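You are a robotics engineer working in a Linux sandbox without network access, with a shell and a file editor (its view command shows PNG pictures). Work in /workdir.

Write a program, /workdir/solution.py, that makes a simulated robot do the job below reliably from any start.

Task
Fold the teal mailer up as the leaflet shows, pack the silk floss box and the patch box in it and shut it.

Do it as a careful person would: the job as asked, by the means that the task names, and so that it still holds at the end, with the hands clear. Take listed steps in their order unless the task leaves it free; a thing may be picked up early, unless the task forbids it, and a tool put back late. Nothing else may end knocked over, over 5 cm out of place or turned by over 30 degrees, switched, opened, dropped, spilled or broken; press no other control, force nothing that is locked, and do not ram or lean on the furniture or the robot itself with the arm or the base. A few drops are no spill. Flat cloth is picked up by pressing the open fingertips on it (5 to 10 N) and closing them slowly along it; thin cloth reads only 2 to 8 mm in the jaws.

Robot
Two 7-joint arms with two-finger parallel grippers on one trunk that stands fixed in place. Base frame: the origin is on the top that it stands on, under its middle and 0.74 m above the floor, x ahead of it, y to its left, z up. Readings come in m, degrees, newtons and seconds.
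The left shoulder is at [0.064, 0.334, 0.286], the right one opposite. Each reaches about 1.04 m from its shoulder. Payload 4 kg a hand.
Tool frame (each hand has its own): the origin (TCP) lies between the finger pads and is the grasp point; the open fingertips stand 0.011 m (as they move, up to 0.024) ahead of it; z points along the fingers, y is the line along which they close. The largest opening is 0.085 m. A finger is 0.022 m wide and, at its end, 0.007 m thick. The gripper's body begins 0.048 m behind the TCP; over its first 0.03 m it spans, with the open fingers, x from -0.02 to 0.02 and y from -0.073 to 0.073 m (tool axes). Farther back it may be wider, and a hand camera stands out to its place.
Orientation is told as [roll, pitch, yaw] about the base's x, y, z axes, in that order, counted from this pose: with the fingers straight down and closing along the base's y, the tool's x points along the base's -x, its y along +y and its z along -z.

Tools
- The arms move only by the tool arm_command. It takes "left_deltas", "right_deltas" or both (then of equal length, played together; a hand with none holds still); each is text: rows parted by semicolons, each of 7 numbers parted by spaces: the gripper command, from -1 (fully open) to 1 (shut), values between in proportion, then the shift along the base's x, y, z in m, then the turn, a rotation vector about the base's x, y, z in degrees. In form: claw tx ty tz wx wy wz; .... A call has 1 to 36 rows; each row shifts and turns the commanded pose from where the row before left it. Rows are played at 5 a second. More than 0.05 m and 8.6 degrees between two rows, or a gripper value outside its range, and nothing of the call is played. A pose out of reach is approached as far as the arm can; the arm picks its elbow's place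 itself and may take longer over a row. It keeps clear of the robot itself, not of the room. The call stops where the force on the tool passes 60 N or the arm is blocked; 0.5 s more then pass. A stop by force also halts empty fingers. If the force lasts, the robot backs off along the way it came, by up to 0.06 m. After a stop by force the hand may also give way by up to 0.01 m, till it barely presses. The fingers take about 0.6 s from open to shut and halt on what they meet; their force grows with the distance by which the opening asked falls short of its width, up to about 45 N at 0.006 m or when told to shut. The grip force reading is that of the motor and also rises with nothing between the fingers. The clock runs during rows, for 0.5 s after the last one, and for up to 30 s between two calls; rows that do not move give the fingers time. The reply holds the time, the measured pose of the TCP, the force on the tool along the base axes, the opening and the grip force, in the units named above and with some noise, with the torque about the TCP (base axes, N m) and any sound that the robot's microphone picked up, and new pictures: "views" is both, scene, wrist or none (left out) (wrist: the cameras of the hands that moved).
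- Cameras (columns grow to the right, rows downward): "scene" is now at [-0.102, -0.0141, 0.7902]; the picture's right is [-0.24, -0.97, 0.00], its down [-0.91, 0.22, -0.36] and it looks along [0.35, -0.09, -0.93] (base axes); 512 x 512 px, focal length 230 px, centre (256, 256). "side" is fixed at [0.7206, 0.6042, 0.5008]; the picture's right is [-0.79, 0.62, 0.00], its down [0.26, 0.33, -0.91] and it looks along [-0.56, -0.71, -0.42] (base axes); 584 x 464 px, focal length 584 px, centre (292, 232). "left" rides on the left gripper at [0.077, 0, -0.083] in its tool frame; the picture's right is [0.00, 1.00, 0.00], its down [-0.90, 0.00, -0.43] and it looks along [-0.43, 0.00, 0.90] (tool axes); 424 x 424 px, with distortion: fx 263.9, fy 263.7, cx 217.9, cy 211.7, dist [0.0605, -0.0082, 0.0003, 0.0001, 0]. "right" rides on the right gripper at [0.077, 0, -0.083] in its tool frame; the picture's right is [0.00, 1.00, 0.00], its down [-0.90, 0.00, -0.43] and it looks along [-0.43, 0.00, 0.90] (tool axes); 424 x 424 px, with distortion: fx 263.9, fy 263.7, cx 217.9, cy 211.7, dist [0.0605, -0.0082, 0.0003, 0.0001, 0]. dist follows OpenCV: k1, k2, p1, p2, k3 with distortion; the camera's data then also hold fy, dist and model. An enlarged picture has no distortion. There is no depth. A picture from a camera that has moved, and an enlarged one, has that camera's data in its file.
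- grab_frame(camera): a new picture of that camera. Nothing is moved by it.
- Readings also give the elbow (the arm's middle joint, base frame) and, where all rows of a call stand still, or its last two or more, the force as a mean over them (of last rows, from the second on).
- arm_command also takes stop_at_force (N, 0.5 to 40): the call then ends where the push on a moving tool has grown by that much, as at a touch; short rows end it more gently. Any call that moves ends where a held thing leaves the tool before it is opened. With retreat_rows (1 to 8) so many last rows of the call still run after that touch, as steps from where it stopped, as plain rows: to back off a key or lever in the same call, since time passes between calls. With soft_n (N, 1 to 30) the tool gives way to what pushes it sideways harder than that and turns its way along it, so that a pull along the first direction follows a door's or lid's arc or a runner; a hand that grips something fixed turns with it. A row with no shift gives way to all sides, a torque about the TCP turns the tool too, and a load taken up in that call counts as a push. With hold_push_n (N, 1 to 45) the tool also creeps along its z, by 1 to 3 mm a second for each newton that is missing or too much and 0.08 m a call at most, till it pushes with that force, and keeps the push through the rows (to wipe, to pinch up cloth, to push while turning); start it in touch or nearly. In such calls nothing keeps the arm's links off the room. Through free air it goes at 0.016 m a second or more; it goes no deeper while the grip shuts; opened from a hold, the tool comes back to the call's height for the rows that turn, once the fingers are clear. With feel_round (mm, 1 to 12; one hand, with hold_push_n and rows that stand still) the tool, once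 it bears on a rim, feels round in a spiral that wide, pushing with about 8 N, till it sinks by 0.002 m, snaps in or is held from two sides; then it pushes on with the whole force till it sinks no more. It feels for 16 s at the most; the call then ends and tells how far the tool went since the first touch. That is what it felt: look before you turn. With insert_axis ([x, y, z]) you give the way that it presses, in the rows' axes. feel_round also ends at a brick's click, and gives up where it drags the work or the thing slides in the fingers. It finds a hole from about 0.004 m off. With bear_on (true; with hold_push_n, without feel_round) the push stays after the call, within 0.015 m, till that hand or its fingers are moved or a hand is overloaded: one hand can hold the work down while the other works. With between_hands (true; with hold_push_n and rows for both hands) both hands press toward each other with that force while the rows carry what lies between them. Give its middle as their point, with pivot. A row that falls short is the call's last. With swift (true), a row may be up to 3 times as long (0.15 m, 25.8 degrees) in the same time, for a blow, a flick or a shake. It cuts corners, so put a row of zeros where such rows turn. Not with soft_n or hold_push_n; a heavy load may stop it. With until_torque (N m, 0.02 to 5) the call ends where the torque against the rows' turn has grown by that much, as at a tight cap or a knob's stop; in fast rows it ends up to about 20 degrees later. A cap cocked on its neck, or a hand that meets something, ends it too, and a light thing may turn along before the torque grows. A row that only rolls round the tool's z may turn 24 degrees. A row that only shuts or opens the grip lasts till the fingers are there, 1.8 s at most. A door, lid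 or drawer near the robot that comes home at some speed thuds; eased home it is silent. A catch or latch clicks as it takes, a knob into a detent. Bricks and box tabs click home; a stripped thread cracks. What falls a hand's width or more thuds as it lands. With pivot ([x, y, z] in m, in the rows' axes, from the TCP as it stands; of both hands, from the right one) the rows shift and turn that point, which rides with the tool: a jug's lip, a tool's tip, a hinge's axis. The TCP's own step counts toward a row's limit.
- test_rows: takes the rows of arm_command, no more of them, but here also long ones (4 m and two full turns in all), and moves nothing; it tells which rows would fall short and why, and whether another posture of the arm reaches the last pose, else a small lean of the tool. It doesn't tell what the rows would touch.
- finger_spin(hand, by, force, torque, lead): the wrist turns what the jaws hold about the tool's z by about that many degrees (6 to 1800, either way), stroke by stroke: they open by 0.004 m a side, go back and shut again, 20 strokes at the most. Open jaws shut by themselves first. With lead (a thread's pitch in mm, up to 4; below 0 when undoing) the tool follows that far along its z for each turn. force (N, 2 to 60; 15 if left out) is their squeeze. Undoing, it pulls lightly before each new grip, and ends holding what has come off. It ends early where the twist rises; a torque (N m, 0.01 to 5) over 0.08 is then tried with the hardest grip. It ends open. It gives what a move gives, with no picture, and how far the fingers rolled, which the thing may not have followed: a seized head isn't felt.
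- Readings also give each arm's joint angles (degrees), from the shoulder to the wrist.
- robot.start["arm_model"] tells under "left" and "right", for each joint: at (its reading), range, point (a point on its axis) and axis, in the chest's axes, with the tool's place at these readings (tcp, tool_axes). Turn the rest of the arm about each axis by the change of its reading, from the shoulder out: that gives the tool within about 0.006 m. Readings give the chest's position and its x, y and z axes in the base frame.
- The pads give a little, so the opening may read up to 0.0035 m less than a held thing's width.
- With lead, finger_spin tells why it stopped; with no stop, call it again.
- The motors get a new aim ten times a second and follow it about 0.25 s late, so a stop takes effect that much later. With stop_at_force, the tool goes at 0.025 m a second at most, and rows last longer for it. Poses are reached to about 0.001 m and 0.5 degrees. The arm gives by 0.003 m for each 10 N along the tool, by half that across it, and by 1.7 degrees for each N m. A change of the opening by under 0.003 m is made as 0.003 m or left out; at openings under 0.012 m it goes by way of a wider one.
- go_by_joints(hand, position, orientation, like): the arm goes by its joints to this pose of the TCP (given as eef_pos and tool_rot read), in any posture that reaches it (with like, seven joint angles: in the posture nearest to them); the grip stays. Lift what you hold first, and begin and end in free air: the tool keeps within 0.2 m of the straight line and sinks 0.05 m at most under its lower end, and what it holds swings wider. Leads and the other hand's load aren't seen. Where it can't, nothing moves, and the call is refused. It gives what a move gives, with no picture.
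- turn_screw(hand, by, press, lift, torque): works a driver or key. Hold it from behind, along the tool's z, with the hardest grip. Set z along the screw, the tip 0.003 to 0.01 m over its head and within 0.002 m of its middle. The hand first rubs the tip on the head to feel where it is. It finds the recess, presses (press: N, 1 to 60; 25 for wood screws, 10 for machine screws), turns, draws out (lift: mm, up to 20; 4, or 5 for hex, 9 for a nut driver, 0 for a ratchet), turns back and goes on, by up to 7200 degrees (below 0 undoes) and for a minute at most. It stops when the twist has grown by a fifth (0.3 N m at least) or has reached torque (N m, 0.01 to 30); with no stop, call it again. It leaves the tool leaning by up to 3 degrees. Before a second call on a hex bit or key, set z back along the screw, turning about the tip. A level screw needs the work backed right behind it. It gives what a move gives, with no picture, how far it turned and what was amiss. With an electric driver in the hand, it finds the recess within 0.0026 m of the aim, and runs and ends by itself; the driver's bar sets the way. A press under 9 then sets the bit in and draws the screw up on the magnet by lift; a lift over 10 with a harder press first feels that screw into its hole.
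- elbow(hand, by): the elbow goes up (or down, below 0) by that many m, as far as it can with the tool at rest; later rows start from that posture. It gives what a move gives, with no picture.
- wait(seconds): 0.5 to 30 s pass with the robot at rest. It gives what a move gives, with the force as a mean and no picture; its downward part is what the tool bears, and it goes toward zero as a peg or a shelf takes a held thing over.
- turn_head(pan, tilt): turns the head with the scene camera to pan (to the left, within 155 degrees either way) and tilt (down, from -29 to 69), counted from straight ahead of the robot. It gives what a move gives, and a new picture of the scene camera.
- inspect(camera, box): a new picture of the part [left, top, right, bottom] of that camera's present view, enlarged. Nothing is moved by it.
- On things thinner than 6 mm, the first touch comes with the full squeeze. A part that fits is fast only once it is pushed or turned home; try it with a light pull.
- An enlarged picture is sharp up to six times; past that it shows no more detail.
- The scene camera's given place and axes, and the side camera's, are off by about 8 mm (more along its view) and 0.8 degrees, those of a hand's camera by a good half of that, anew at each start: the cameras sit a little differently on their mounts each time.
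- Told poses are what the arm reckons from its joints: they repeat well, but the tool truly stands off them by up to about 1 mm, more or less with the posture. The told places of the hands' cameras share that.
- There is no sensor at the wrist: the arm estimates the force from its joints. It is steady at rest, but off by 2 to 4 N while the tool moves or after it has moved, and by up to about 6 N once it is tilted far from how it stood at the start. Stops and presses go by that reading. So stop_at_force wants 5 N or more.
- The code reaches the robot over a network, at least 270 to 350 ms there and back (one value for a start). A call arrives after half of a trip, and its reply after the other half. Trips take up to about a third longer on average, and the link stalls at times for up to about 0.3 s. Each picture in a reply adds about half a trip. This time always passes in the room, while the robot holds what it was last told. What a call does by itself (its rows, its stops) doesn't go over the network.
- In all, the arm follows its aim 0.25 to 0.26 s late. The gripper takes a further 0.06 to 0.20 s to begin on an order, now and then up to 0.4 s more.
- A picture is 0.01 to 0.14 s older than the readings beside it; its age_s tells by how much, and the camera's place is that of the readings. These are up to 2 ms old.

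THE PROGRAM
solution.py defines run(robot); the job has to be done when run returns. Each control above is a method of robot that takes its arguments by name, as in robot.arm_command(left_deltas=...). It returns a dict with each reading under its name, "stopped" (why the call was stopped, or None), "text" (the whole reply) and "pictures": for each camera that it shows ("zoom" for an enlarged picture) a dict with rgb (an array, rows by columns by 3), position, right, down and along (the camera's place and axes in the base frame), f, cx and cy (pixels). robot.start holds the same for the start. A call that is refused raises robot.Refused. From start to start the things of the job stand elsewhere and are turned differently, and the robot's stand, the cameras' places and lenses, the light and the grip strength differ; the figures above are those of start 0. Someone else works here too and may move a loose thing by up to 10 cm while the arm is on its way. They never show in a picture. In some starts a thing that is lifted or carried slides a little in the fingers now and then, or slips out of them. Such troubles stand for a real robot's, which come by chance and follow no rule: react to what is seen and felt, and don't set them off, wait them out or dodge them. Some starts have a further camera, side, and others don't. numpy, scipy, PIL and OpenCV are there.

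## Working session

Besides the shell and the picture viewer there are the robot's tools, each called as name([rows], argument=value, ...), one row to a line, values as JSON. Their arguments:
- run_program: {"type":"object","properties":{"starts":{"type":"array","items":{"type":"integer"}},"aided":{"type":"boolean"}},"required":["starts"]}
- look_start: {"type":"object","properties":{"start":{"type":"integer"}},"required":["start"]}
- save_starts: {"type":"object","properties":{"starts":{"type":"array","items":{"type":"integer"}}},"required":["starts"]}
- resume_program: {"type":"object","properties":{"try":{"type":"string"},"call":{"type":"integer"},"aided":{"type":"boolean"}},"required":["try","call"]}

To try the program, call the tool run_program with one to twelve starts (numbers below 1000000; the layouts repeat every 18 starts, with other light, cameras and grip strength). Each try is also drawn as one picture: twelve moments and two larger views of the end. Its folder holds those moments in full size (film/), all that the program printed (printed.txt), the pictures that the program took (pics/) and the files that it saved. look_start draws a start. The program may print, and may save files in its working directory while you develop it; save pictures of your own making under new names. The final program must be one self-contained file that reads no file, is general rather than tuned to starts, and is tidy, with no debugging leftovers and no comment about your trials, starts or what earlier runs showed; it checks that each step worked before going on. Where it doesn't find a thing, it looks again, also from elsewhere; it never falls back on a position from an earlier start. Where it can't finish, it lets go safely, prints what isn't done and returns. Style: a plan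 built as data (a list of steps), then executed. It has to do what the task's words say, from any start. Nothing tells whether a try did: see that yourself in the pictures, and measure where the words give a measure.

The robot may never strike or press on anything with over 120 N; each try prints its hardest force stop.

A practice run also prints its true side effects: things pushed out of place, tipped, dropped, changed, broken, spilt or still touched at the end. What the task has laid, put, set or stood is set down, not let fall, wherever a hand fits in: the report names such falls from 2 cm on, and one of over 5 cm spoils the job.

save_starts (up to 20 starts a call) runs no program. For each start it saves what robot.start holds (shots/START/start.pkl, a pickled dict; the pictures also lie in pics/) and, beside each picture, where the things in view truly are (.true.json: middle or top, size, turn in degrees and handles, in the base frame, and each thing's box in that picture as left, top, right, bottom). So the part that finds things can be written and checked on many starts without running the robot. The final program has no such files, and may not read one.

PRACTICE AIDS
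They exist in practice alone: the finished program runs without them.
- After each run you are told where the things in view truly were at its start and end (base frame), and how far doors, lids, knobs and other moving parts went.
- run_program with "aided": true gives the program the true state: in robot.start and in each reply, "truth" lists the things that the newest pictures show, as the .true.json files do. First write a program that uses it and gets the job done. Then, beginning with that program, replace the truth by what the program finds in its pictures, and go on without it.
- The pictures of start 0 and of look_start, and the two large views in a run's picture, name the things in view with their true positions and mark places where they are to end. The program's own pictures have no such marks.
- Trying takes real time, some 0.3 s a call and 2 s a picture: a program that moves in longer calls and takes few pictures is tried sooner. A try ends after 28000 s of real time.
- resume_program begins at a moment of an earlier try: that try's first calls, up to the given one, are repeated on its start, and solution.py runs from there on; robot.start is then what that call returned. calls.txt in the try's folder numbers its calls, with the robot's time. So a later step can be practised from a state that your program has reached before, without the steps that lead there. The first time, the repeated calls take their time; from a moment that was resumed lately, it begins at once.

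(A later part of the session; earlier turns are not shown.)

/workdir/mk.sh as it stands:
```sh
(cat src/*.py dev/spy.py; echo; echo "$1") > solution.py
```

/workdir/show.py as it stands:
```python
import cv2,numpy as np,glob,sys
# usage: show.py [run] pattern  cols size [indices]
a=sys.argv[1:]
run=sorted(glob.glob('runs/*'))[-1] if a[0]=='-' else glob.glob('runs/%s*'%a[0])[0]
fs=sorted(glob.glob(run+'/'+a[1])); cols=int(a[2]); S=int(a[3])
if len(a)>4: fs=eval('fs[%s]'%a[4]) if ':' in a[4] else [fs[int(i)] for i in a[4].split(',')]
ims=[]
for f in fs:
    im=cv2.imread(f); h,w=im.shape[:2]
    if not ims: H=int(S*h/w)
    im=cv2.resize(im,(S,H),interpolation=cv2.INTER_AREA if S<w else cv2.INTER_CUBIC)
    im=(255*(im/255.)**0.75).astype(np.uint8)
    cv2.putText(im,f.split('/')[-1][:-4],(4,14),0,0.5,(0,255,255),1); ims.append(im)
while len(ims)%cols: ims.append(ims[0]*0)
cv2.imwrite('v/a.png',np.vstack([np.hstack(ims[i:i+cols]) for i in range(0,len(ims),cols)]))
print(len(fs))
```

run_program(starts=[9,0,5,8], aided=true)

```text
start 9: the program ran to its end; ended at 1188 s after 537 calls; force stops 0; side effects: none; picture: runs/080_start9/film.png
truly, at the start (base frame, m): teal mailer middle [0.107, 0.148, 0.002], turned -175.0 degrees; silk floss box middle [0.166, -0.272, 0.008], turned -117.0 degrees; teal mailer inside top [0.107, 0.144, 0.003], turned -175.0 degrees; patch box middle [0.184, 0.39, 0.008], turned -107.0 degrees; teal mailer left inner wall middle [0.281, 0.162, 0.002], turned to -0.0 degrees (shut 90.0, open 0.0); teal mailer left wall top middle [0.25, 0.159, 0.002], turned to -0.0 degrees (shut 90.0, open 0.0); teal mailer left back ear middle [0.213, 0.082, 0.002], turned to 0.0 degrees (shut 90.0, open 0.0); teal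 mailer left outer wall middle [0.219, 0.157, 0.002], turned to -0.0 degrees (shut 90.0, open 0.0); teal mailer left lid wing middle [0.211, 0.006, 0.002], turned to 0.0 degrees (shut 90.0, open 0.0); teal mailer left front ear middle [0.201, 0.23, 0.002], turned to -0.0 degrees (shut 90.0, open 0.0); teal mailer back wall middle [0.113, 0.072, 0.002], turned to -0.0 degrees (shut 90.0, open 0.0)
truly, at the end (base frame, m): teal mailer middle [0.192, 0.059, 0.002], turned 62.0 degrees; silk floss box middle [0.193, 0.061, 0.011], turned -119.0 degrees; teal mailer inside top [0.188, 0.061, 0.003], turned 62.0 degrees; patch box middle [0.191, 0.058, 0.027], turned -118.0 degrees; teal mailer right wall top middle [0.229, 0.13, 0.058], turned to 94.3 degrees (shut 90.0, open 0.0); teal mailer right lid wing middle [0.222, 0.12, 0.036], turned to 100.8 degrees (shut 90.0, open 0.0); teal mailer right outer wall middle [0.231, 0.133, 0.03], turned to 89.5 degrees (shut 90.0, open 0.0); teal mailer right inner wall middle [0.227, 0.127, 0.03], turned to 84.9 degrees (shut 90.0, open 0.0); teal mailer right front ear middle [0.253, 0.117, 0.029], turned to 89.4 degrees (shut 90.0, open 0.0); teal mailer right back ear middle [0.206, 0.142, 0.028], turned to 89.4 degrees (shut 90.0, open 0.0); teal mailer lid middle [0.191, 0.059, 0.056], turned to 91.5 degrees (shut 90.0, open 0.0); teal mailer front wall middle [0.234, 0.037, 0.03], turned to 89.1 degrees (shut 90.0, open 0.0); teal mailer tuck flap middle [0.231, 0.038, 0.029], turned to 88.0 degrees (shut 90.0, open 0.0); teal mailer back wall middle [0.15, 0.081, 0.03], turned to 91.3 degrees (shut 90.0, open 0.0); teal mailer left wall top middle [0.154, -0.012, 0.058], turned to 94.5 degrees (shut 90.0, open 0.0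); teal mailer left front ear middle [0.178, -0.024, 0.029], turned to 89.4 degrees (shut 90.0, open 0.0)
truly, parts that move: teal mailer left inner wall turns from 90 (shut) to 0 (open) degrees: -0 at the start, -0.1 to 109.2 on the way, 84.8 at the end; teal mailer left wall top turns from 90 (shut) to 0 (open) degrees: -0 at the start, -0 to 94.9 on the way, 94.5 at the end; teal mailer left back ear turns from 90 (shut) to 0 (open) degrees: 0 at the start, -24.3 to 161 on the way, 89.4 at the end; teal mailer left outer wall turns from 90 (shut) to 0 (open) degrees: -0 at the start, -0.9 to 90.6 on the way, 89.5 at the end; teal mailer left lid wing turns from 90 (shut) to 0 (open) degrees: 0 at the start, 0 to 172 on the way, 100.7 at the end; teal mailer left front ear turns from 90 (shut) to 0 (open) degrees: -0 at the start, -44.5 to 168.4 on the way, 89.4 at the end; teal mailer back wall turns from 90 (shut) to 0 (open) degrees: -0 at the start, -0.1 to 146.5 on the way, 91.3 at the end; teal mailer lid turns from 90 (shut) to 0 (open) degrees: -0 at the start, -72.3 to 91.5 on the way, 91.5 at the end

start 0: the program ran to its end; ended at 643 s after 275 calls; force stops 0; side effects: none; picture: runs/080_start0/film.png
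truly, at the start (base frame, m): teal mailer middle [0.137, -0.084, 0.002], turned 110.0 degrees; silk floss box middle [0.19, -0.372, 0.008], turned -155.0 degrees; teal mailer inside top [0.134, -0.085, 0.003], turned 110.0 degrees; patch box middle [0.172, 0.259, 0.008], turned 173.0 degrees; teal mailer front wall middle [0.208, -0.058, 0.002], turned to 0.0 degrees (shut 90.0, open 0.0); teal mailer left front ear middle [0.242, -0.152, 0.002], turned to -0.0 degrees (shut 90.0, open 0.0); teal mailer right front ear middle [0.172, 0.036, 0.002], turned to -0.0 degrees (shut 90.0, open 0.0); teal mailer left outer wall middle [0.176, -0.189, 0.002], turned to -0.0 degrees (shut 90.0, open 0.0); teal mailer right outer wall middle [0.098, 0.021, 0.002], turned to -0.0 degrees (shut 90.0, open 0.0); teal mailer left wall top middle [0.187, -0.219, 0.002], turned to -0.0 degrees (shut 90.0, open 0.0); teal mailer right wall top middle [0.087, 0.051, 0.002], turned to -0.0 degrees (shut 90.0, open 0.0); teal mailer left inner wall middle [0.198, -0.248, 0.002], turned to -0.0 degrees (shut 90.0, open 0.0); teal mailer right inner wall middle [0.077, 0.08, 0.002], turned to -0.0 degrees (shut 90.0, open 0.0); teal mailer back wall middle [0.066, -0.11, 0.002], turned to -0.0 degrees (shut 90.0, open 0.0); teal mailer left back ear middle [0.102, -0.204, 0.002], turned to 0.0 degrees (shut 90.0, open 0.0); teal mailer right back ear middle [0.033, -0.016, 0.002], turned to 0.0 degrees (shut 90.0, open 0.0)
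truly, at the end (base frame, m): teal mailer middle [0.13, -0.057, 0.002], turned 157.0 degrees; silk floss box middle [0.19, -0.372, 0.008], turned -155.0 degrees; teal mailer inside top [0.128, -0.061, 0.003], turned 157.0 degrees; patch box middle [0.179, -0.56, 0.008], turned 172.0 degrees; teal mailer tuck flap middle [0.088, -0.156, 0.162], turned to 25.4 degrees (shut 90.0, open 0.0); teal mailer left lid wing middle [0.181, -0.175, 0.096], turned to 1.1 degrees (shut 90.0, open 0.0); teal mailer lid middle [0.095, -0.14, 0.096], turned to -0.2 degrees (shut 90.0, open 0.0); teal mailer left back ear middle [0.199, -0.151, 0.026], turned to -4.6 degrees (shut 90.0, open 0.0); teal mailer left inner wall middle [0.291, -0.125, 0.002], turned to 0.8 degrees (shut 90.0, open 0.0); teal mailer left wall top middle [0.262, -0.113, 0.002], turned to 0.3 degrees (shut 90.0, open 0.0); teal mailer left front ear middle [0.245, -0.041, 0.026], turned to 10.5 degrees (shut 90.0, open 0.0); teal mailer left outer wall middle [0.233, -0.101, 0.002], turned to 0.1 degrees (shut 90.0, open 0.0); teal mailer back wall middle [0.107, -0.112, 0.028], turned to 66.2 degrees (shut 90.0, open 0.0); teal mailer right lid wing middle [0.01, -0.104, 0.095], turned to -1.3 degrees (shut 90.0, open 0.0); teal mailer front wall middle [0.154, 0.001, 0.025], turned to 56.6 degrees (shut 90.0, open 0.0); teal mailer right front ear middle [0.061, 0.038, 0.025], turned to 4.7 degrees (shut 90.0, open 0.0)
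truly, parts that move: teal mailer front wall turns from 90 (shut) to 0 (open) degrees: 0 at the start, 0 to 69.1 on the way, 56.6 at the end; teal mailer left front ear turns from 90 (shut) to 0 (open) degrees: -0 at the start, -0 to 31 on the way, 10.5 at the end; teal mailer right front ear turns from 90 (shut) to 0 (open) degrees: -0 at the start, -0.7 to 18 on the way, 4.7 at the end; teal mailer left outer wall turns from 90 (shut) to 0 (open) degrees: -0 at the start, -0.7 to 3 on the way, 0.1 at the end; teal mailer right outer wall turns from 90 (shut) to 0 (open) degrees: -0 at the start, -0 to 3.1 on the way, 0.1 at the end; teal mailer left wall top turns from 90 (shut) to 0 (open) degrees: -0 at the start, -1.9 to 1.1 on the way, 0.3 at the end; teal mailer right wall top turns from 90 (shut) to 0 (open) degrees: -0 at the start, -0 to 1.3 on the way, 0.9 at the end; teal mailer left inner wall turns from 90 (shut) to 0 (open) degrees: -0 at the start, -0 to 1 on the way, 0.8 at the end

start 5: the program ran to its end; ended at 1069 s after 472 calls; force stops 0; side effects: none; picture: runs/080_start5/film.png
truly, at the start (base frame, m): teal mailer middle [0.117, 0.184, 0.002], turned 10.0 degrees; silk floss box middle [0.107, 0.622, 0.008], turned 160.0 degrees; teal mailer inside top [0.116, 0.188, 0.003], turned 10.0 degrees; patch box middle [0.063, -0.111, 0.008], turned 91.0 degrees; mailer leaflet middle [0.489, 0.185, 0.133], turned -88.0 degrees; ribbon reel middle [0.59, 0.029, 0.531], turned -96.0 degrees; teal mailer right front ear middle [0.229, 0.128, 0.002], turned to -0.0 degrees (shut 90.0, open 0.0); teal mailer right inner wall middle [0.289, 0.214, 0.002], turned to -0.0 degrees (shut 90.0, open 0.0); teal mailer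 right wall top middle [0.259, 0.208, 0.002], turned to -0.0 degrees (shut 90.0, open 0.0); teal mailer right outer wall middle [0.227, 0.203, 0.002], turned to -0.0 degrees (shut 90.0, open 0.0); ribbon reel middle [0.59, 0.221, 0.531], turned -90.0 degrees; teal mailer front wall middle [0.13, 0.109, 0.002], turned to 0.0 degrees (shut 90.0, open 0.0); teal mailer right back ear middle [0.203, 0.274, 0.002], turned to 0.0 degrees (shut 90.0, open 0.0); carded pouch middle [0.531, -0.282, 0.026], turned -87.0 degrees; teal mailer tuck flap middle [0.08, 0.402, 0.002], turned to -0.0 degrees (shut 90.0, open 0.0); carded pouch middle [0.531, -0.281, 0.009], turned -91.0 degrees
truly, at the end (base frame, m): teal mailer middle [0.189, -0.032, 0.002], turned 60.0 degrees; silk floss box middle [0.107, 0.622, 0.008], turned 160.0 degrees; teal mailer inside top [0.186, -0.03, 0.003], turned 60.0 degrees; patch box middle [0.18, -0.39, 0.008], turned -134.0 degrees; teal mailer tuck flap middle [0.16, -0.015, 0.173], turned to 24.5 degrees (shut 90.0, open 0.0); teal mailer right lid wing middle [0.196, 0.071, 0.104], turned to 0.1 degrees (shut 90.0, open 0.0); teal mailer left lid wing middle [0.103, -0.089, 0.104], turned to 0.2 degrees (shut 90.0, open 0.0); teal mailer left wall top middle [0.149, -0.101, 0.058], turned to 94.5 degrees (shut 90.0, open 0.0); teal mailer lid middle [0.15, -0.009, 0.104], turned to 1.1 degrees (shut 90.0, open 0.0); teal mailer right inner wall middle [0.275, 0.115, 0.021], turned to 24.7 degrees (shut 90.0, open 0.0); teal mailer left front ear middle [0.172, -0.115, 0.029], turned to 89.4 degrees (shut 90.0, open 0.0); teal mailer front wall middle [0.231, -0.056, 0.03], turned to 88.7 degrees (shut 90.0, open 0.0); teal mailer left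 outer wall middle [0.147, -0.104, 0.03], turned to 89.5 degrees (shut 90.0, open 0.0); teal mailer left inner wall middle [0.15, -0.098, 0.03], turned to 84.7 degrees (shut 90.0, open 0.0); teal mailer right back ear middle [0.207, 0.053, 0.028], turned to 83.0 degrees (shut 90.0, open 0.0); teal mailer right wall top middle [0.261, 0.092, 0.006], turned to 4.8 degrees (shut 90.0, open 0.0)
truly, parts that move: teal mailer right front ear turns from 90 (shut) to 0 (open) degrees: -0 at the start, -44.7 to 166.6 on the way, 71.3 at the end; teal mailer right inner wall turns from 90 (shut) to 0 (open) degrees: -0 at the start, -0.2 to 53.4 on the way, 24.7 at the end; teal mailer right wall top turns from 90 (shut) to 0 (open) degrees: -0 at the start, -0 to 6.9 on the way, 4.8 at the end; teal mailer right outer wall turns from 90 (shut) to 0 (open) degrees: -0 at the start, -0.1 to 3.5 on the way, 3.5 at the end; teal mailer front wall turns from 90 (shut) to 0 (open) degrees: 0 at the start, -0.1 to 150.8 on the way, 88.7 at the end; teal mailer right back ear turns from 90 (shut) to 0 (open) degrees: 0 at the start, -24.5 to 161.8 on the way, 83 at the end; teal mailer tuck flap turns from 90 (shut) to 0 (open) degrees: -0 at the start, -0 to 55.1 on the way, 24.5 at the end; teal mailer right lid wing turns from 90 (shut) to 0 (open) degrees: 0 at the start, 0 to 0.2 on the way, 0.1 at the end

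start 8: the program ran to its end; ended at 1293 s after 607 calls; force stops 0; side effects: none; picture: runs/080_start8/film.png
truly, at the start (base frame, m): teal mailer middle [0.138, 0.092, 0.002], turned -77.0 degrees; silk floss box middle [0.177, 0.37, 0.008], turned -110.0 degrees; teal mailer inside top [0.142, 0.093, 0.003], turned -77.0 degrees; patch box middle [0.093, -0.195, 0.008], turned -135.0 degrees; mailer leaflet middle [0.47, 0.185, 0.133], turned -76.0 degrees; ribbon reel middle [0.59, 0.479, 0.531], turned -91.0 degrees; teal mailer right lid wing middle [0.305, 0.034, 0.002], turned to 0.0 degrees (shut 90.0, open 0.0); teal mailer tuck flap middle [0.354, 0.14, 0.002], turned to -0.0 degrees (shut 90.0, open 0.0); teal mailer lid middle [0.285, 0.124, 0.002], turned to -0.0 degrees (shut 90.0, open 0.0); teal mailer right back ear middle [0.232, 0.01, 0.002], turned to 0.0 degrees (shut 90.0, open 0.0); teal mailer back wall middle [0.212, 0.108, 0.002], turned to -0.0 degrees (shut 90.0, open 0.0); bead pot middle [0.573, 0.49, 0.031], turned -83.0 degrees; teal mailer right outer wall middle [0.162, -0.018, 0.002], turned to -0.0 degrees (shut 90.0, open 0.0); teal mailer right wall top middle [0.169, -0.049, 0.002], turned to -0.0 degrees (shut 90.0, open 0.0); teal mailer left lid wing middle [0.265, 0.215, 0.002], turned to 0.0 degrees (shut 90.0, open 0.0); teal mailer right inner wall middle [0.176, -0.079, 0.002], turned to -0.0 degrees (shut 90.0, open 0.0)
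truly, at the end (base frame, m): teal mailer middle [0.192, 0.06, 0.002], turned 62.0 degrees; silk floss box middle [0.193, 0.06, 0.011], turned 60.0 degrees; teal mailer inside top [0.189, 0.062, 0.003], turned 62.0 degrees; patch box middle [0.191, 0.059, 0.027], turned 63.0 degrees; teal mailer right wall top middle [0.23, 0.131, 0.058], turned to 94.1 degrees (shut 90.0, open 0.0); teal mailer right lid wing middle [0.223, 0.121, 0.036], turned to 100.9 degrees (shut 90.0, open 0.0); teal mailer right outer wall middle [0.232, 0.134, 0.03], turned to 89.5 degrees (shut 90.0, open 0.0); teal mailer right inner wall middle [0.228, 0.127, 0.03], turned to 85.1 degrees (shut 90.0, open 0.0); teal mailer right front ear middle [0.254, 0.118, 0.029], turned to 89.4 degrees (shut 90.0, open 0.0); teal mailer right back ear middle [0.207, 0.143, 0.028], turned to 89.4 degrees (shut 90.0, open 0.0); teal mailer lid middle [0.192, 0.06, 0.056], turned to 91.5 degrees (shut 90.0, open 0.0); teal mailer front wall middle [0.234, 0.037, 0.03], turned to 89.2 degrees (shut 90.0, open 0.0); teal mailer tuck flap middle [0.232, 0.039, 0.029], turned to 88.0 degrees (shut 90.0, open 0.0); teal mailer back wall middle [0.151, 0.082, 0.03], turned to 91.3 degrees (shut 90.0, open 0.0); mailer leaflet middle [0.509, 0.197, 0.133], turned -76.0 degrees; teal mailer left wall top middle [0.154, -0.011, 0.058], turned to 94.4 degrees (shut 90.0, open 0.0)
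truly, parts that move: teal mailer right lid wing turns from 90 (shut) to 0 (open) degrees: 0 at the start, 0 to 172 on the way, 100.9 at the end; teal mailer tuck flap turns from 90 (shut) to 0 (open) degrees: -0 at the start, -0 to 114.2 on the way, 88 at the end; teal mailer lid turns from 90 (shut) to 0 (open) degrees: -0 at the start, -74.3 to 91.5 on the way, 91.5 at the end; teal mailer right back ear turns from 90 (shut) to 0 (open) degrees: 0 at the start, -23.9 to 165.5 on the way, 89.4 at the end; teal mailer back wall turns from 90 (shut) to 0 (open) degrees: -0 at the start, -0.1 to 146.4 on the way, 91.3 at the end; teal mailer right outer wall turns from 90 (shut) to 0 (open) degrees: -0 at the start, -0.1 to 90.5 on the way, 89.5 at the end; teal mailer right wall top turns from 90 (shut) to 0 (open) degrees: -0 at the start, -0.1 to 94.7 on the way, 94.1 at the end; teal mailer left lid wing turns from 90 (shut) to 0 (open) degrees: 0 at the start, 0 to 172 on the way, 100.8 at the end
```

```bash
cd /workdir; cat > lg.sh <<'EOF'
# sh lg.sh RUNPREFIX [width]
for d in $(ls -d runs/$1*); do echo $d; cat $d/log.txt | sed 's/?//g' | sed -E "s/ [fb]e[+-]=(89|90|91)//g; s/o[+-]=(89|90) t[+-]=9[0-9] i[+-]=8[0-9]/W/g; s/front=(89|90) //" | cut -c1-${2:-200}; done
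EOF
sh lg.sh 080_start0; sh lg.sh 080_start5 | tail -32
```

```text
runs/080_start0
[21 50s] surveyed:  | [0.137, -0.084, 0.002] 110  
== clear the patch box out of the way 21
box patch box right [-0.21  0.03 -0.98] [-0.21  0.03 -0.98] [ 0.1656 -0.5582  0.0078]
[31 77s] down:  | [0.137, -0.084, 0.002] 110  lag [ 0.5 -0.2  0.6] gap 0.0508
[37 85s] done:  | [0.137, -0.084, 0.002] 110  
== slide the blank within reach of both hands 37
PUSH left False -0.1227 0.0487 0.159 -0.987 0.17 18.0 0.0 0.137 -0.084 110.0 0.164 0.014 149
[49 111s] done:  | [0.161, -0.016, 0.002] 141  
== slide the blank within reach of both hands 49
PUSH left False -0.1227 0.0487 0.025 -1.0 0.17 0.0 0.0 0.161 -0.016 141.0 0.155 0.076 180
[61 136s] done:  | [0.147, 0.077, 0.002] -178  
== slide the blank within reach of both hands 61
PUSH left False -0.03 0.2455 -0.776 -0.631 0.17 0.0 0.0 0.147 0.077 -178.0 0.12 0.163 -147
[73 162s] done:  | [0.13, 0.146, 0.002] -163  
== slide the blank within reach of both hands 73
PUSH left False 0.067 0.215 -0.933 0.36 0.08 0.0 0.0 0.13 0.146 -163.0 0.142 0.142 -146
[85 184s] done:  | [0.143, 0.153, 0.002] -147  
== lift the tuck flap 85
hold left [0.0038 0.1293 0.0056] [-0.18 -0.25 -0.95] [-0.6  0.8 -0.1] work [-0.      0.2685  0.03  ] [ 0.  0. -1.]
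[93 204s] peak: tuck=57 | [0.141, 0.155, 0.002] -147  lag [-1.4  4.8  4.4] gap 0.0000
[100 214s] done: tuck=25 | [0.141, 0.155, 0.002] -147  
== swing the lid up 100
hold left [-0.1595 -0.0278  0.0066] [-0.31  0.   -0.95] [ 0.8  0.5 -0.3] work [0.     0.2663 0.0455] [-0.23  0.35 -0.91]
[108 232s] peak: back=128 lid=9 tuck=28 | [0.139, 0.157, 0.002] -148  lag [ 0.3 -0.3  0.5] gap 0.0000
[116 242s] done: back=61 tuck=26 | [0.139, 0.157, 0.002] -148  
== crease the back wall 116
hold left [-0.1595 -0.0278  0.0067] [-0.31  0.   -0.95] [ 0.8  0.5 -0.3] work [0.     0.1022 0.0707] [-0.3   0.49 -0.82]
[125 259s] peak: back=143 tuck=26 be+=-10 be-=-10 | [0.136, 0.162, 0.002] -150  lag [0.3 1.4 8.3] gap 0.0000
[134 291s] done: back=87 tuck=26 be+=-10 be-=-10 | [0.136, 0.162, 0.002] -150  
== lift the front wall 134
draw left 0 0.016
hold right [-0.0706  0.0101  0.0074] [-0.42  0.39 -0.82] [-0.8 -0.5  0.2] work [-0.062  -0.1265  0.03  ] [ 0.  0. -1.]
[154 330s] peak: front=54 back=86 tuck=26 be+=-10 be-=-10 | [0.188, 0.032, 0.002] 120  lag [ 0.7 -6.   3.1] gap 0.0000
[161 340s] done: front=23 back=76 tuck=26 be+=-10 be-=-6 | [0.186, -0.078, 0.069] 142 80 
== crease the front wall 161
draw right 0 0.011
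hold right [-0.0614  0.0342  0.0067] [-0.5   0.28 -0.82] [-0.6 -0.8  0.1] work [-0.035  -0.1225  0.046 ] [-0.31 -0.39 -0.87]
[182 387s] peak: front=27 back=64 tuck=26 fe-=28 | [0.191, -0.057, 0.044] 139 64 lag [-0.7 -6.  11.1] gap 0.0000
[191 420s] done: front=24 back=67 tuck=26 fe-=15 be-=-3 | [0.185, -0.058, 0.047] 140 67 
== crease the front wall 191
draw right 0 0.003
hold right [0.0616 0.0282 0.0079] [ 0.04 -0.44 -0.9 ] [-0.6 -0.7  0.3] work [ 0.035  -0.1224  0.047 ] [-0.47 -0.24 -0.85]
[213 472s] peak: front=60 back=67 tuck=26 fe+=12 be+=-2 o+=3 fe-=15 be-=-3 o-=2 | [0.188, -0.061, 0.035] 135 45 lag [-2.  -6.5  0.5] gap 0.0000
[223 512s] done: front=31 back=68 tuck=25 be+=-4 fe-=15 be-=-3 | [0.19, -0.064, 0.048] 129 68 
== crease the front wall 223
draw right 0 -0.002
hold right [0.0612 0.0266 0.0054] [ 0.11 -0.29 -0.95] [ 0.8  0.6 -0.1] work [ 0.035  -0.1191  0.0545] [-0.61  0.03 -0.79]
[244 558s] peak: front=68 back=55 tuck=25 fe+=18 o+=3 fe-=15 | [0.196, -0.063, 0.04] 125 54 lag [-1.2 -3.3  0.7] gap 0.0000
[253 593s] done: front=39 back=67 tuck=25 fe+=7 fe-=15 | [0.19, -0.069, 0.046] 125 67 
== crease the front wall 253
draw right 0 -0.005
hold right [0.0619 0.0354 0.0097] [-0.18 -0.55 -0.82] [-0.8 -0.4  0.5] work [ 0.035  -0.1148  0.06  ] [-0.52 -0.11 -0.85]
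MOVED [ 0.13  -0.057  0.   ] 157.0 [ 0.19  -0.069  0.   ] 125.0
trouble with the step 'crease the front wall': the mailer has been moved
[275 642s] done: front=57 back=66 tuck=25 fe+=5 be+=-4 fe-=10 be-=-5 | [0.13, -0.057, 0.002] 157  
stopped: it did not work in 4 tries; not done: crease the front wall, fold a back ear in, fold a front ear in, fold a back ear in, fold a front ear in, stand the front wall straight, stand the back wa
== raise a side wall 334
hold left [ 0.0453 -0.0046  0.0065] [-0.27 -0.14 -0.95] [ 0.8  0.5 -0.3] work [-0.2193 -0.02    0.0476] [-0.51  0.26 -0.82]
[345 760s] held: back=86 tuck=25 fe+=65 be+=83 fe-=94 be-=93 o-=91 t-=89 i-=27 | [0.189, 0.032, 0.002] 120  lag [-1.8  0.1  3.3] gap 0.0000
[352 770s] done: back=86 tuck=25 fe+=65 be+=83 fe-=88 be-=84 o-=50 t-=52 i-=26 | [0.189, 0.032, 0.002] 120  
== roll a side wall in and lock it 352
hold left [ 0.1349 -0.0116  0.0073] [-0.56 -0.14 -0.82] [-0.5  0.9  0.2] work [-0.1639 -0.      0.1122] [-0.4   0.15 -0.9 ]
[361 792s] squeezed: back=86 tuck=25 fe+=65 be+=83 o-=90 t-=71 i-=109 | [0.189, 0.032, 0.002] 120  lag [ 0.4 -0.3 -0.3] gap 0.0094
   ! 366 ['heard: click']
[366 801s] pressed: back=86 tuck=25 fe+=65 be+=83 W | [0.189, 0.032, 0.002] 120  lag [ 0.8 -0.6  6.7] gap 0.0000
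[373 812s] done: back=88 tuck=25 fe+=65 be+=83 W | [0.189, 0.032, 0.002] 120  
== lift an inner wall 373
draw left 0 0.059
hold right [ 0.1163 -0.018   0.0057] [-0.35  0.27 -0.9 ] [-0.5 -0.9 -0.1] work [ 0.2237 -0.022   0.03  ] [ 0.  0. -1.]
[393 850s] peak: back=91 tuck=25 fe+=65 be+=83 t+=7 i+=53 W | [0.189, -0.033, 0.002] 60  lag [ 2.6 -1.1  2.3] gap 0.0000
[400 859s] done: back=91 tuck=25 fe+=65 be+=83 i+=23 W | [0.19, -0.032, 0.002] 60  
== raise a side wall 400
hold right [-0.0736 -0.011   0.0625] [-0.35  0.27 -0.9 ] [-0.5 -0.9 -0.1] work [ 0.22   -0.02    0.0475] [-0.51 -0.26 -0.82]
[411 902s] held: back=91 tuck=25 fe+=68 be+=83 o+=3 t+=4 i+=24 W | [0.19, -0.032, 0.003] 60 1 lag [ 1.  -0.3 -0.4] gap 0.0000
[418 911s] done: back=91 tuck=25 fe+=68 be+=83 o+=3 t+=4 i+=24 W | [0.19, -0.032, 0.002] 60  
== raise a side wall 418
hold right [-0.0736 -0.011   0.0625] [-0.35  0.27 -0.9 ] [-0.5 -0.9 -0.1] work [ 0.2182 -0.02    0.0506] [-0.51 -0.26 -0.82]
[429 955s] held: back=91 tuck=25 fe+=69 be+=83 o+=3 t+=5 i+=24 W | [0.189, -0.032, 0.003] 60 1 lag [ 0.2 -0.1 -0. ] gap 0.0000
[436 964s] done: back=91 tuck=25 fe+=69 be+=83 o+=3 t+=5 i+=24 W | [0.189, -0.033, 0.002] 60  
== raise a side wall 436
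hold right [-0.0736 -0.011   0.0625] [-0.35  0.27 -0.9 ] [-0.5 -0.9 -0.1] work [ 0.218  -0.02    0.0509] [-0.51 -0.26 -0.82]
[447 1005s] held: back=91 tuck=25 fe+=70 be+=83 o+=3 t+=5 i+=24 W | [0.189, -0.032, 0.002] 60  lag [ 0.3 -0.4 -0. ] gap 0.0000
[454 1015s] done: back=91 tuck=25 fe+=70 be+=83 o+=3 t+=5 i+=24 W | [0.189, -0.032, 0.002] 60  
== raise a side wall 454
hold right [-0.0736 -0.011   0.0625] [-0.35  0.27 -0.9 ] [-0.5 -0.9 -0.1] work [ 0.2176 -0.02    0.0517] [-0.51 -0.26 -0.82]
[465 1058s] held: back=91 tuck=25 fe+=71 be+=83 o+=4 t+=5 i+=25 W | [0.189, -0.032, 0.002] 60 1 lag [ 0.8 -0.4 -0.4] gap 0.0000
[472 1067s] done: back=91 tuck=24 fe+=71 be+=83 o+=4 t+=5 i+=25 W | [0.189, -0.032, 0.002] 60  
stopped: it did not work in 4 tries; not done: raise a side wall, roll a side wall in and lock it, fold a wing of the lid in, fold a wing of the lid in, crease the tuck flap, pack the silk floss box, 
```

```bash
cd /workdir && sh lg.sh 080_start5 | head -90 | tail -66; ls runs/080_start0 | head -80 | tr '\n' ' '; ls runs/080_start0/film
```

```text
[104 214s] done:  | [0.164, -0.141, 0.002] -33  
== slide the blank within reach of both hands 104
PUSH left False 0.183 0.0424 0.058 -0.998 0.015 0.0 0.0 0.164 -0.141 -33.0 0.16 -0.144 -36
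[117 248s] done:  | [0.16, -0.144, 0.002] -36  
== lift the tuck flap 117
hold right [0.0038 0.1293 0.0056] [ 0.3  -0.07 -0.95] [-0.6 -0.8 -0.1] work [-0.      0.2685  0.03  ] [ 0.  0. -1.]
[126 274s] peak: tuck=55 | [0.158, -0.146, 0.002] -37  lag [0.8 6.  3.6] gap 0.0000
[134 289s] done: tuck=24 | [0.158, -0.146, 0.002] -37  
== swing the lid up 134
hold right [ 0.1264 -0.0077  0.0066] [-0.5   0.28 -0.82] [ 0.6  0.8 -0.1] work [0.     0.2667 0.0451] [-0.25 -0.34 -0.91]
[142 309s] peak: back=128 lid=9 tuck=28 | [0.157, -0.146, 0.002] -36  lag [-0.1 -0.2 -0.2] gap 0.0000
[150 320s] done: back=61 tuck=25 | [0.157, -0.146, 0.002] -36  
== crease the back wall 150
hold right [ 0.1263 -0.0071  0.0065] [-0.5   0.28 -0.82] [-0.6 -0.8  0.1] work [0.     0.1022 0.0707] [-0.34 -0.46 -0.82]
[159 339s] peak: back=143 tuck=25 be+=-10 be-=-10 | [0.155, -0.149, 0.002] -35  lag [0.8 3.1 8.2] gap 0.0000
[168 372s] done: back=87 tuck=25 be+=-11 be-=-11 | [0.155, -0.15, 0.002] -35  
== lift the front wall 168
draw right 0 0.015
hold left [0.0706 0.0101 0.0074] [-0.42 -0.39 -0.82] [-0.8  0.5  0.2] work [ 0.062  -0.1265  0.03  ] [ 0.  0. -1.]
[188 411s] peak: front=58 back=86 tuck=25 be+=-11 be-=-11 | [0.189, -0.033, 0.002] 59  lag [ 0.7 -1.9  0.1] gap 0.0000
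[195 421s] done: front=26 back=83 tuck=25 be+=-11 be-=-11 | [0.189, -0.031, 0.002] 60  
== crease the front wall 195
hold left [0.0819 0.0281 0.0086] [-0.5  -0.28 -0.82] [-0.8  0.5  0.3] work [ 0.035  -0.1215  0.048 ] [-0.43  0.25 -0.87]
[204 455s] peak: front=147 back=83 tuck=25 fe+=-25 be+=-11 fe-=-25 be-=-11 | [0.187, -0.031, 0.002] 59  lag [ 0.2 -3.8  7.6] gap 0.0000
[213 492s] done: back=83 tuck=25 fe+=-24 be+=-11 fe-=-24 be-=-11 | [0.186, -0.031, 0.002] 59  
== fold a back ear in 213
hold right [-0.0604 -0.0046  0.0065] [-0.27  0.14 -0.95] [ 0.8 -0.5 -0.3] work [0.1223 0.108  0.0741] [-0.62 -0.34 -0.71]
[222 511s] peak: back=76 tuck=25 fe+=-24 be+=162 fe-=-24 be-=-11 | [0.186, -0.031, 0.002] 59  lag [ 0.5  0.4 -0.3] gap 0.0000
[230 522s] done: back=76 tuck=25 fe+=-24 be+=83 fe-=-24 be-=-11 | [0.186, -0.031, 0.002] 59  
== fold a front ear in 230
hold right [-0.0647 -0.018   0.0043] [ 0.12 -0.12 -0.98] [-0.5 -0.9  0. ] work [ 0.1311 -0.082   0.0675] [ 0.  0. -1.]
TIGHT right -0.0021 [ 0.2667 -0.1879  0.3236] [ 0.1651 -0.0928  0.0581]
[240 553s] peak: front=77 back=76 tuck=25 fe+=167 be+=83 fe-=-24 be-=-11 | [0.185, -0.03, 0.002] 60  lag [ 0.6 -0.4  0.1] gap 0.0000
[249 574s] done: front=77 back=76 tuck=25 fe+=86 be+=83 fe-=-24 be-=-11 | [0.185, -0.03, 0.002] 60  
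== fold a back ear in 249
draw right 0 0.034
hold left [ 0.0465 -0.0051  0.0081] [-0.41 -0.14 -0.9 ] [ 0.8  0.5 -0.4] work [-0.1223  0.108   0.0741] [-0.61  0.35 -0.71]
[270 614s] peak: front=77 back=78 tuck=25 fe+=85 be+=83 fe-=-23 be-=161 | [0.191, 0.03, 0.002] 120  lag [-0.  -0.   0.1] gap 0.0000
[278 625s] done: front=77 back=77 tuck=25 fe+=85 be+=83 fe-=-23 be-=84 | [0.191, 0.03, 0.002] 120  
== fold a front ear in 278
hold left [ 0.0452 -0.006   0.0094] [-0.5  -0.28 -0.82] [ 0.7  0.4 -0.6] work [-0.1297 -0.0919  0.0599] [ 0.  0. -1.]
[287 643s] peak: front=73 back=77 tuck=25 fe+=45 be+=83 fe-=171 be-=84 | [0.191, 0.031, 0.002] 120  lag [ 0.2 -0.1 -0.4] gap 0.0000
[295 654s] done: front=73 back=77 tuck=25 fe+=65 be+=83 fe-=88 be-=84 | [0.191, 0.031, 0.002] 120  
== stand the front wall straight 295
[307 672s] done: front=91 back=77 tuck=25 fe+=65 be+=83 fe-=88 be-=84 | [0.191, 0.032, 0.002] 120  
== stand the back wall straight 307
draw left 0 0.04
[319 690s] done: back=88 tuck=25 fe+=65 be+=83 fe-=88 be-=84 | [0.191, 0.03, 0.002] 120  
== lift an inner wall 319
hold left [-0.1163 -0.018   0.0057] [-0.35 -0.27 -0.9 ] [-0.5  0.9 -0.1] work [-0.2237 -0.022   0.03  ] [ 0.  0. -1.]
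[327 709s] peak: back=88 tuck=25 fe+=65 be+=83 fe-=88 be-=84 t-=4 i-=56 | [0.188, 0.033, 0.002] 120  lag [-3.  -0.7  3.6] gap 0.0000
[334 719s] done: back=88 tuck=25 fe+=65 be+=83 fe-=88 be-=84 i-=25 | [0.189, 0.032, 0.002] 120  
== raise a side wall 334
hold left [ 0.0453 -0.0046  0.0065] [-0.27 -0.14 -0.95] [ 0.8  0.5 -0.3] work [-0.2193 -0.02    0.0476] [-0.51  0.26 -0.82]
[345 760s] held: back=86 tuck=25 fe+=65 be+=83 fe-=94 be-=93 o-=91 t-=89 i-=27 | [0.189, 0.032, 0.002] 120  lag [-1.8  0.1  3.3] gap 0.0000
[352 770s] done: back=86 tuck=25 fe+=65 be+=83 fe-=88 be-=84 o-=50 t-=52 i-=26 | [0.189, 0.032, 0.002] 120  
== roll a side wall in and lock it 352
hold left [ 0.1349 -0.0116  0.0073] [-0.56 -0.14 -0.82] [-0.5  0.9  0.2] work [-0.1639 -0.      0.1122] [-0.4   0.15 -0.9 ]
[361 792s] squeezed: back=86 tuck=25 fe+=65 be+=83 o-=90 t-=71 i-=109 | [0.189, 0.032, 0.002] 120  lag [ 0.4 -0.3 -0.3] gap 0.0094
   ! 366 ['heard: click']
[366 801s] pressed: back=86 tuck=25 fe+=65 be+=83 W | [0.189, 0.032, 0.002] 120  lag [ 0.8 -0.6  6.7] gap 0.0000
[373 812s] done: back=88 tuck=25 fe+=65 be+=83 W | [0.189, 0.032, 0.002] 120  
== lift an inner wall 373
draw left 0 0.059
hold right [ 0.1163 -0.018   0.0057] [-0.35  0.27 -0.9 ] [-0.5 -0.9 -0.1] work [ 0.2237 -0.022   0.03  ] [ 0.  0. -1.]
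[393 850s] peak: back=91 tuck=25 fe+=65 be+=83 t+=7 i+=53 W | [0.189, -0.033, 0.002] 60  lag [ 2.6 -1.1  2.3] gap 0.0000
calls.txt d000_find.pkl d001_cal.pkl d002_box.pkl d003_box.pkl d004_box.pkl d005_track.pkl d006_box.pkl d007_confirm.pkl d008_track.pkl d009_confirm.pkl d010_track.pkl d011_confirm.pkl d012_track.pkl d013_confirm.pkl d014_track.pkl d015_confirm.pkl d016_track.pkl d017_confirm.pkl d018_track.pkl d019_confirm.pkl d020_track.pkl d021_confirm.pkl d022_track.pkl d023_confirm.pkl d024_track.pkl d025_confirm.pkl d026_track.pkl d027_confirm.pkl d028_track.pkl d029_confirm.pkl d030_track.pkl d031_confirm.pkl d032_track.pkl d033_confirm.pkl d034_track.pkl d035_confirm.pkl d036_track.pkl d037_confirm.pkl d038_track.pkl d039_confirm.pkl d040_track.pkl film film.png log.txt pics printed.txt solution.py 00_0s.png
01_22s.png
02_58s.png
03_85s.png
04_108s.png
05_136s.png
06_181s.png
07_232s.png
08_296s.png
09_374s.png
10_520s.png
11_643s.png
```

View /workdir/runs/080_start0/film.png

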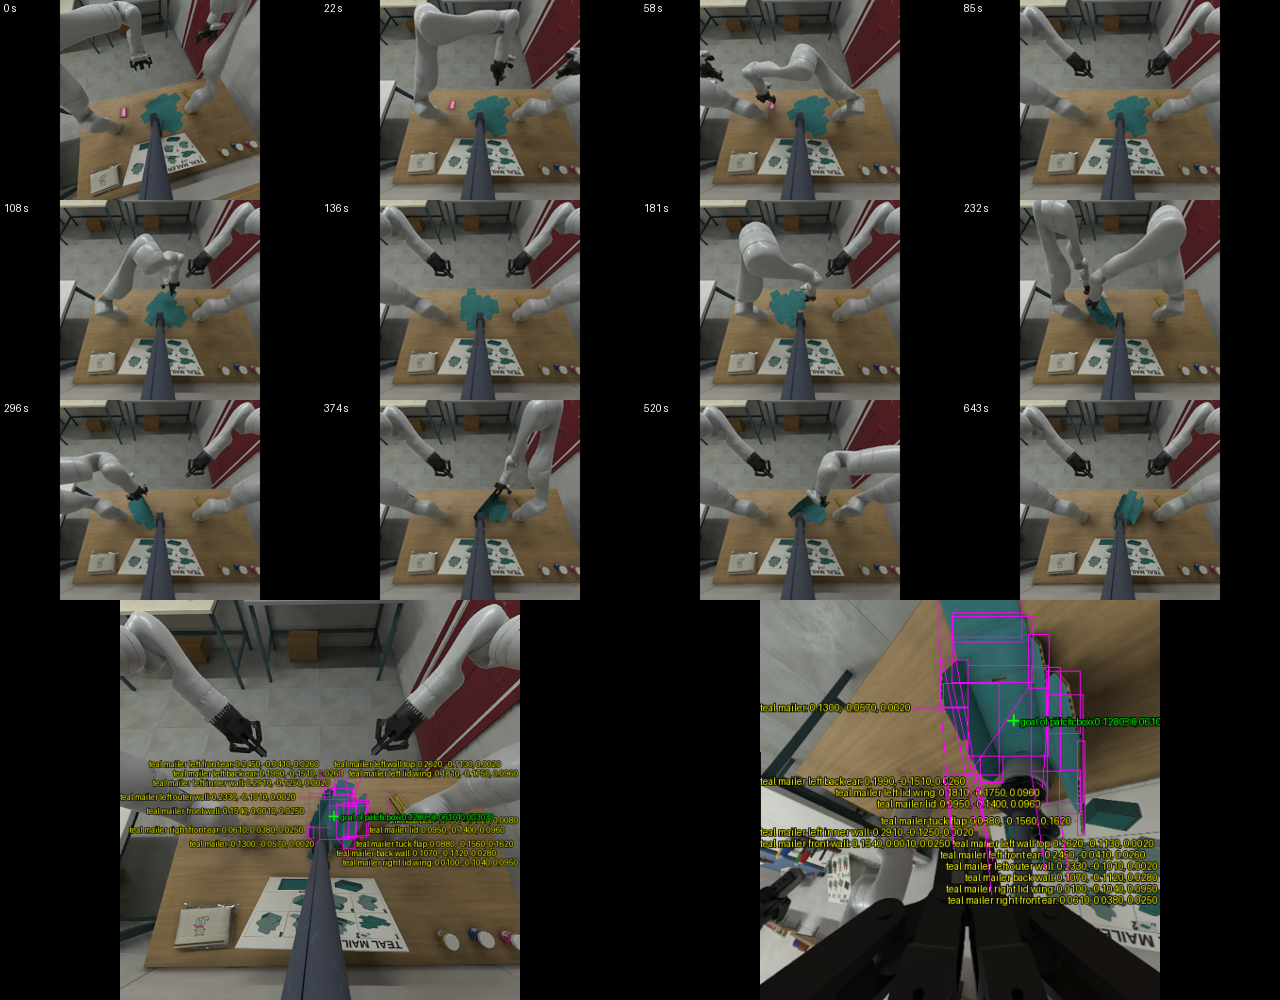

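```bash
cd /workdir && sed -n 145,163p runs/080_start0/calls.txt | cut -c1-420; ls runs/080_start0/pics | tr '\n' ' ' | cut -c1-1500
```

```text
145 311.2 s inspect
146 311.7 s inspect
147 317.9 s arm_command
148 318.3 s inspect
149 318.8 s inspect
150 319.3 s inspect
151 320.7 s arm_command
152 322.6 s arm_command
153 325.0 s arm_command
154 330.1 s arm_command
155 331.3 s arm_command
156 333.9 s arm_command
157 335.4 s arm_command
158 340.1 s arm_command
159 340.4 s inspect
160 340.9 s inspect
161 341.4 s inspect
162 347.8 s arm_command
163 348.1 s inspect
000_left.json 000_left.png 000_right.json 000_right.png 000_scene.json 000_scene.png 000_side.json 000_side.png 001_left.json 001_left.png 002_right.json 002_right.png 003_scene.json 003_scene.png 008_zoom.json 008_zoom.png 009_zoom.json 009_zoom.png 010_zoom.json 010_zoom.png 013_zoom.json 013_zoom.png 016_zoom.json 016_zoom.png 020_zoom.json 020_zoom.png 023_zoom.json 023_zoom.png 025_zoom.json 025_zoom.png 027_zoom.json 027_zoom.png 028_zoom.json 028_zoom.png 032_zoom.json 032_zoom.png 047_zoom.json 047_zoom.png 048_zoom.json 048_zoom.png 049_zoom.json 049_zoom.png 053_zoom.json 053_zoom.png 054_zoom.json 054_zoom.png 056_zoom.json 056_zoom.png 063_zoom.json 063_zoom.png 064_zoom.json 064_zoom.png 065_zoom.json 065_zoom.png 069_zoom.json 069_zoom.png 070_zoom.json 070_zoom.png 072_zoom.json 072_zoom.png 078_zoom.json 078_zoom.png 080_zoom.json 080_zoom.png 081_zoom.json 081_zoom.png 085_zoom.json 085_zoom.png 086_zoom.json 086_zoom.png 087_zoom.json 087_zoom.png 093_zoom.json 093_zoom.png 094_zoom.json 094_zoom.png 095_zoom.json 095_zoom.png 099_zoom.json 099_zoom.png 100_zoom.json 100_zoom.png 101_zoom.json 101_zoom.png 108_zoom.json 108_zoom.png 109_zoom.json 109_zoom.png 110_zoom.json 110_zoom.png 113_zoom.json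 113_zoom.png 114_zoom.json 114_zoom.png 115_zoom.json 115_zoom.png 125_zoom.json 125_zoom.png 126_zoom.json 126_zoom.png 128_zoom.json 128_zoom.png 130_zoom.json 130_zoom.png 131_zoom.json 131_zoom.png 132_zoom.json 132_zoom.png 143_zoom.json 143_zoom.png 144_zoo
```

```bash
cd /workdir && sh mk.sh "
def run(robot):
    job=Job(robot); rig=job.rig; job.mailer=true_mailer(Mailer(LEVEL,0,{'back':86,'tuck':26,'front':24}),99)
    print(job.robot.text(), rig.arms['right'].pose)
    route=rig.find_route('right',rig.arms['right'].watching,job.things())
    for pose in route[:12]:
        rig.move('right',[pose],0.048)
        job.robot.zoom('side',job.mailer.at(0,0.03,0.1),0.5)
        print(pose.p,pose.R[:,2],pose.R[:,0],round(rig.arms['right'].room(pose,job.things()),3),job.robot.text(), rig.reading['right_elbow'], rig.arms['right'].posture(pose.p,pose.R[:,2]).elbow)
"
```

```text
(no output)
```

resume_program(try="080_start0", call=157, aided=true)

```text
start 0: the program ran to its end; ended at 353 s after 20 calls; force stops 0; side effects: none; picture: runs/081_start0/film.png
truly, at the start (base frame, m): teal mailer middle [0.137, -0.084, 0.002], turned 110.0 degrees; silk floss box middle [0.19, -0.372, 0.008], turned -155.0 degrees; teal mailer inside top [0.134, -0.085, 0.003], turned 110.0 degrees; patch box middle [0.172, 0.259, 0.008], turned 173.0 degrees; teal mailer front wall middle [0.208, -0.058, 0.002], turned to 0.0 degrees (shut 90.0, open 0.0); teal mailer left front ear middle [0.242, -0.152, 0.002], turned to -0.0 degrees (shut 90.0, open 0.0); teal mailer right front ear middle [0.172, 0.036, 0.002], turned to -0.0 degrees (shut 90.0, open 0.0); teal mailer left outer wall middle [0.176, -0.189, 0.002], turned to -0.0 degrees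 (shut 90.0, open 0.0); teal mailer right outer wall middle [0.098, 0.021, 0.002], turned to -0.0 degrees (shut 90.0, open 0.0); teal mailer left wall top middle [0.187, -0.219, 0.002], turned to -0.0 degrees (shut 90.0, open 0.0); teal mailer right wall top middle [0.087, 0.051, 0.002], turned to -0.0 degrees (shut 90.0, open 0.0); teal mailer left inner wall middle [0.198, -0.248, 0.002], turned to -0.0 degrees (shut 90.0, open 0.0); teal mailer right inner wall middle [0.077, 0.08, 0.002], turned to -0.0 degrees (shut 90.0, open 0.0); teal mailer back wall middle [0.066, -0.11, 0.002], turned to -0.0 degrees (shut 90.0, open 0.0); teal mailer left back ear middle [0.102, -0.204, 0.002], turned to 0.0 degrees (shut 90.0, open 0.0); teal mailer right back ear middle [0.033, -0.016, 0.002], turned to 0.0 degrees (shut 90.0, open 0.0)
truly, at the end (base frame, m): teal mailer middle [0.199, -0.018, 0.002], turned 138.0 degrees; silk floss box middle [0.19, -0.372, 0.008], turned -155.0 degrees; teal mailer inside top [0.197, -0.021, 0.003], turned 138.0 degrees; patch box middle [0.179, -0.56, 0.008], turned 172.0 degrees; teal mailer tuck flap middle [0.15, -0.074, 0.171], turned to 26.1 degrees (shut 90.0, open 0.0); teal mailer left lid wing middle [0.222, -0.132, 0.102], turned to 0.2 degrees (shut 90.0, open 0.0); teal mailer lid middle [0.153, -0.071, 0.102], turned to -0.4 degrees (shut 90.0, open 0.0); teal mailer left back ear middle [0.236, -0.127, 0.027], turned to -9.8 degrees (shut 90.0, open 0.0); teal mailer left inner wall middle [0.33, -0.135, 0.002], turned to 0.1 degrees (shut 90.0, open 0.0); teal mailer left wall top middle [0.307, -0.114, 0.002], turned to -0.7 degrees (shut 90.0, open 0.0); teal mailer right front ear middle [0.173, 0.103, 0.012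], turned to 0.3 degrees (shut 90.0, open 0.0); teal mailer left outer wall middle [0.283, -0.093, 0.002], turned to 0.3 degrees (shut 90.0, open 0.0); teal mailer back wall middle [0.164, -0.058, 0.03], turned to 77.4 degrees (shut 90.0, open 0.0); teal mailer right lid wing middle [0.084, -0.009, 0.102], turned to 0.2 degrees (shut 90.0, open 0.0); teal mailer front wall middle [0.248, 0.036, 0.013], turned to 23.3 degrees (shut 90.0, open 0.0); teal mailer left front ear middle [0.322, -0.031, 0.012], turned to 0.3 degrees (shut 90.0, open 0.0)
truly, parts that move: teal mailer front wall turns from 90 (shut) to 0 (open) degrees: 0 at the start, 0 to 54.3 on the way, 23.3 at the end; teal mailer left front ear turns from 90 (shut) to 0 (open) degrees: -0 at the start, -0 to 0.4 on the way, 0.3 at the end; teal mailer right front ear turns from 90 (shut) to 0 (open) degrees: -0 at the start, -0 to 0.3 on the way, 0.3 at the end; teal mailer left outer wall turns from 90 (shut) to 0 (open) degrees: -0 at the start, -0.8 to 0.8 on the way, 0.3 at the end; teal mailer right outer wall turns from 90 (shut) to 0 (open) degrees: -0 at the start, -0 to 0.1 on the way, 0 at the end; teal mailer left wall top turns from 90 (shut) to 0 (open) degrees: -0 at the start, -1 to 0.3 on the way, -0.7 at the end; teal mailer right wall top turns from 90 (shut) to 0 (open) degrees: -0 at the start, -0 to -0 on the way, -0 at the end; teal mailer left inner wall turns from 90 (shut) to 0 (open) degrees: -0 at the start, -0 to 1 on the way, 0.1 at the end
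```

```bash
cd /workdir && cat runs/081_start0/log.txt | cut -c1-300; python3 show.py - 'pics/*zoom.png' 4 360
```

```text
front=23 back=86 tuck=26 be+=-10 be-=-10 | [0.188, 0.032, 0.039] 121 2 Pose(p=array([ 0.2275, -0.0449,  0.0639]), R=array([[-0.8311, -0.3719, -0.4134],
       [-0.5315,  0.7497,  0.3942],
       [ 0.1633,  0.5474, -0.8208]]), gap=0.0)
[ 0.2324 -0.0628  0.0964] [-0.3942  0.4113 -0.8218] [-0.7099 -0.7042 -0.012 ] 0.025 front=23 back=84 tuck=26 be+=-10 be-=-10 | [0.18, 0.007, 0.073] 133 12 [0.2651, -0.256, 0.6461] [ 0.2568 -0.2365  0.6458]
[ 0.2373 -0.0806  0.1288] [-0.3746  0.4283 -0.8223] [-0.5354 -0.824  -0.1852] 0.024 front=23 back=77 tuck=26 be+=-7 be-=-10 | [0.199, -0.018, 0.002] 138  [0.2341, -0.2839, 0.666] [ 0.2266 -0.2636  0.6665]
[ 0.2422 -0.0985  0.1613] [-0.3548  0.4449 -0.8223] [-0.3257 -0.8832 -0.3374] 0.03 front=23 back=77 tuck=26 be+=-7 be-=-10 | [0.199, -0.018, 0.002] 138  [0.2001, -0.3081, 0.682] [ 0.1937 -0.287   0.6825]
[ 0.2471 -0.1164  0.1937] [-0.3346  0.4613 -0.8217] [-0.1007 -0.8845 -0.4556] 0.058 front=23 back=77 tuck=26 be+=-7 be-=-10 | [0.199, -0.018, 0.002] 138  [0.1649, -0.3239, 0.6931] [ 0.1603 -0.3055  0.6938]
[ 0.252  -0.1343  0.2262] [-0.3143  0.4774 -0.8205] [ 0.1225 -0.8367 -0.5338] 0.092 front=23 back=77 tuck=26 be+=-7 be-=-10 | [0.199, -0.018, 0.002] 138  [0.1301, -0.3329, 0.7008] [ 0.1285 -0.3186  0.7009]
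[ 0.2569 -0.1521  0.2587] [-0.2937  0.4932 -0.8188] [ 0.3318 -0.7507 -0.5712] 0.123 front=23 back=77 tuck=26 be+=-7 be-=-10 | [0.199, -0.018, 0.002] 138  [0.0979, -0.3373, 0.7051] [ 0.1004 -0.3265  0.7047]
[ 0.2618 -0.17    0.2911] [-0.273   0.5086 -0.8166] [ 0.5194 -0.6365 -0.5701] 0.145 front=23 back=77 tuck=26 be+=-7? be-=-10 | [0.199, -0.018, 0.002] 138  [0.0759, -0.3371, 0.7062] [ 0.0773 -0.3298  0.7063]
[ 0.2667 -0.1879  0.3236] [-0.2523  0.5235 -0.8138] [ 0.6802 -0.5022 -0.5339] 0.151 front=23 back=77 tuck=26 be+=-7? be-=-10 | [0.199, -0.018, 0.002] 138  [0.056, -0.3349, 0.707] [ 0.0599 -0.33    0.7067]
8
```

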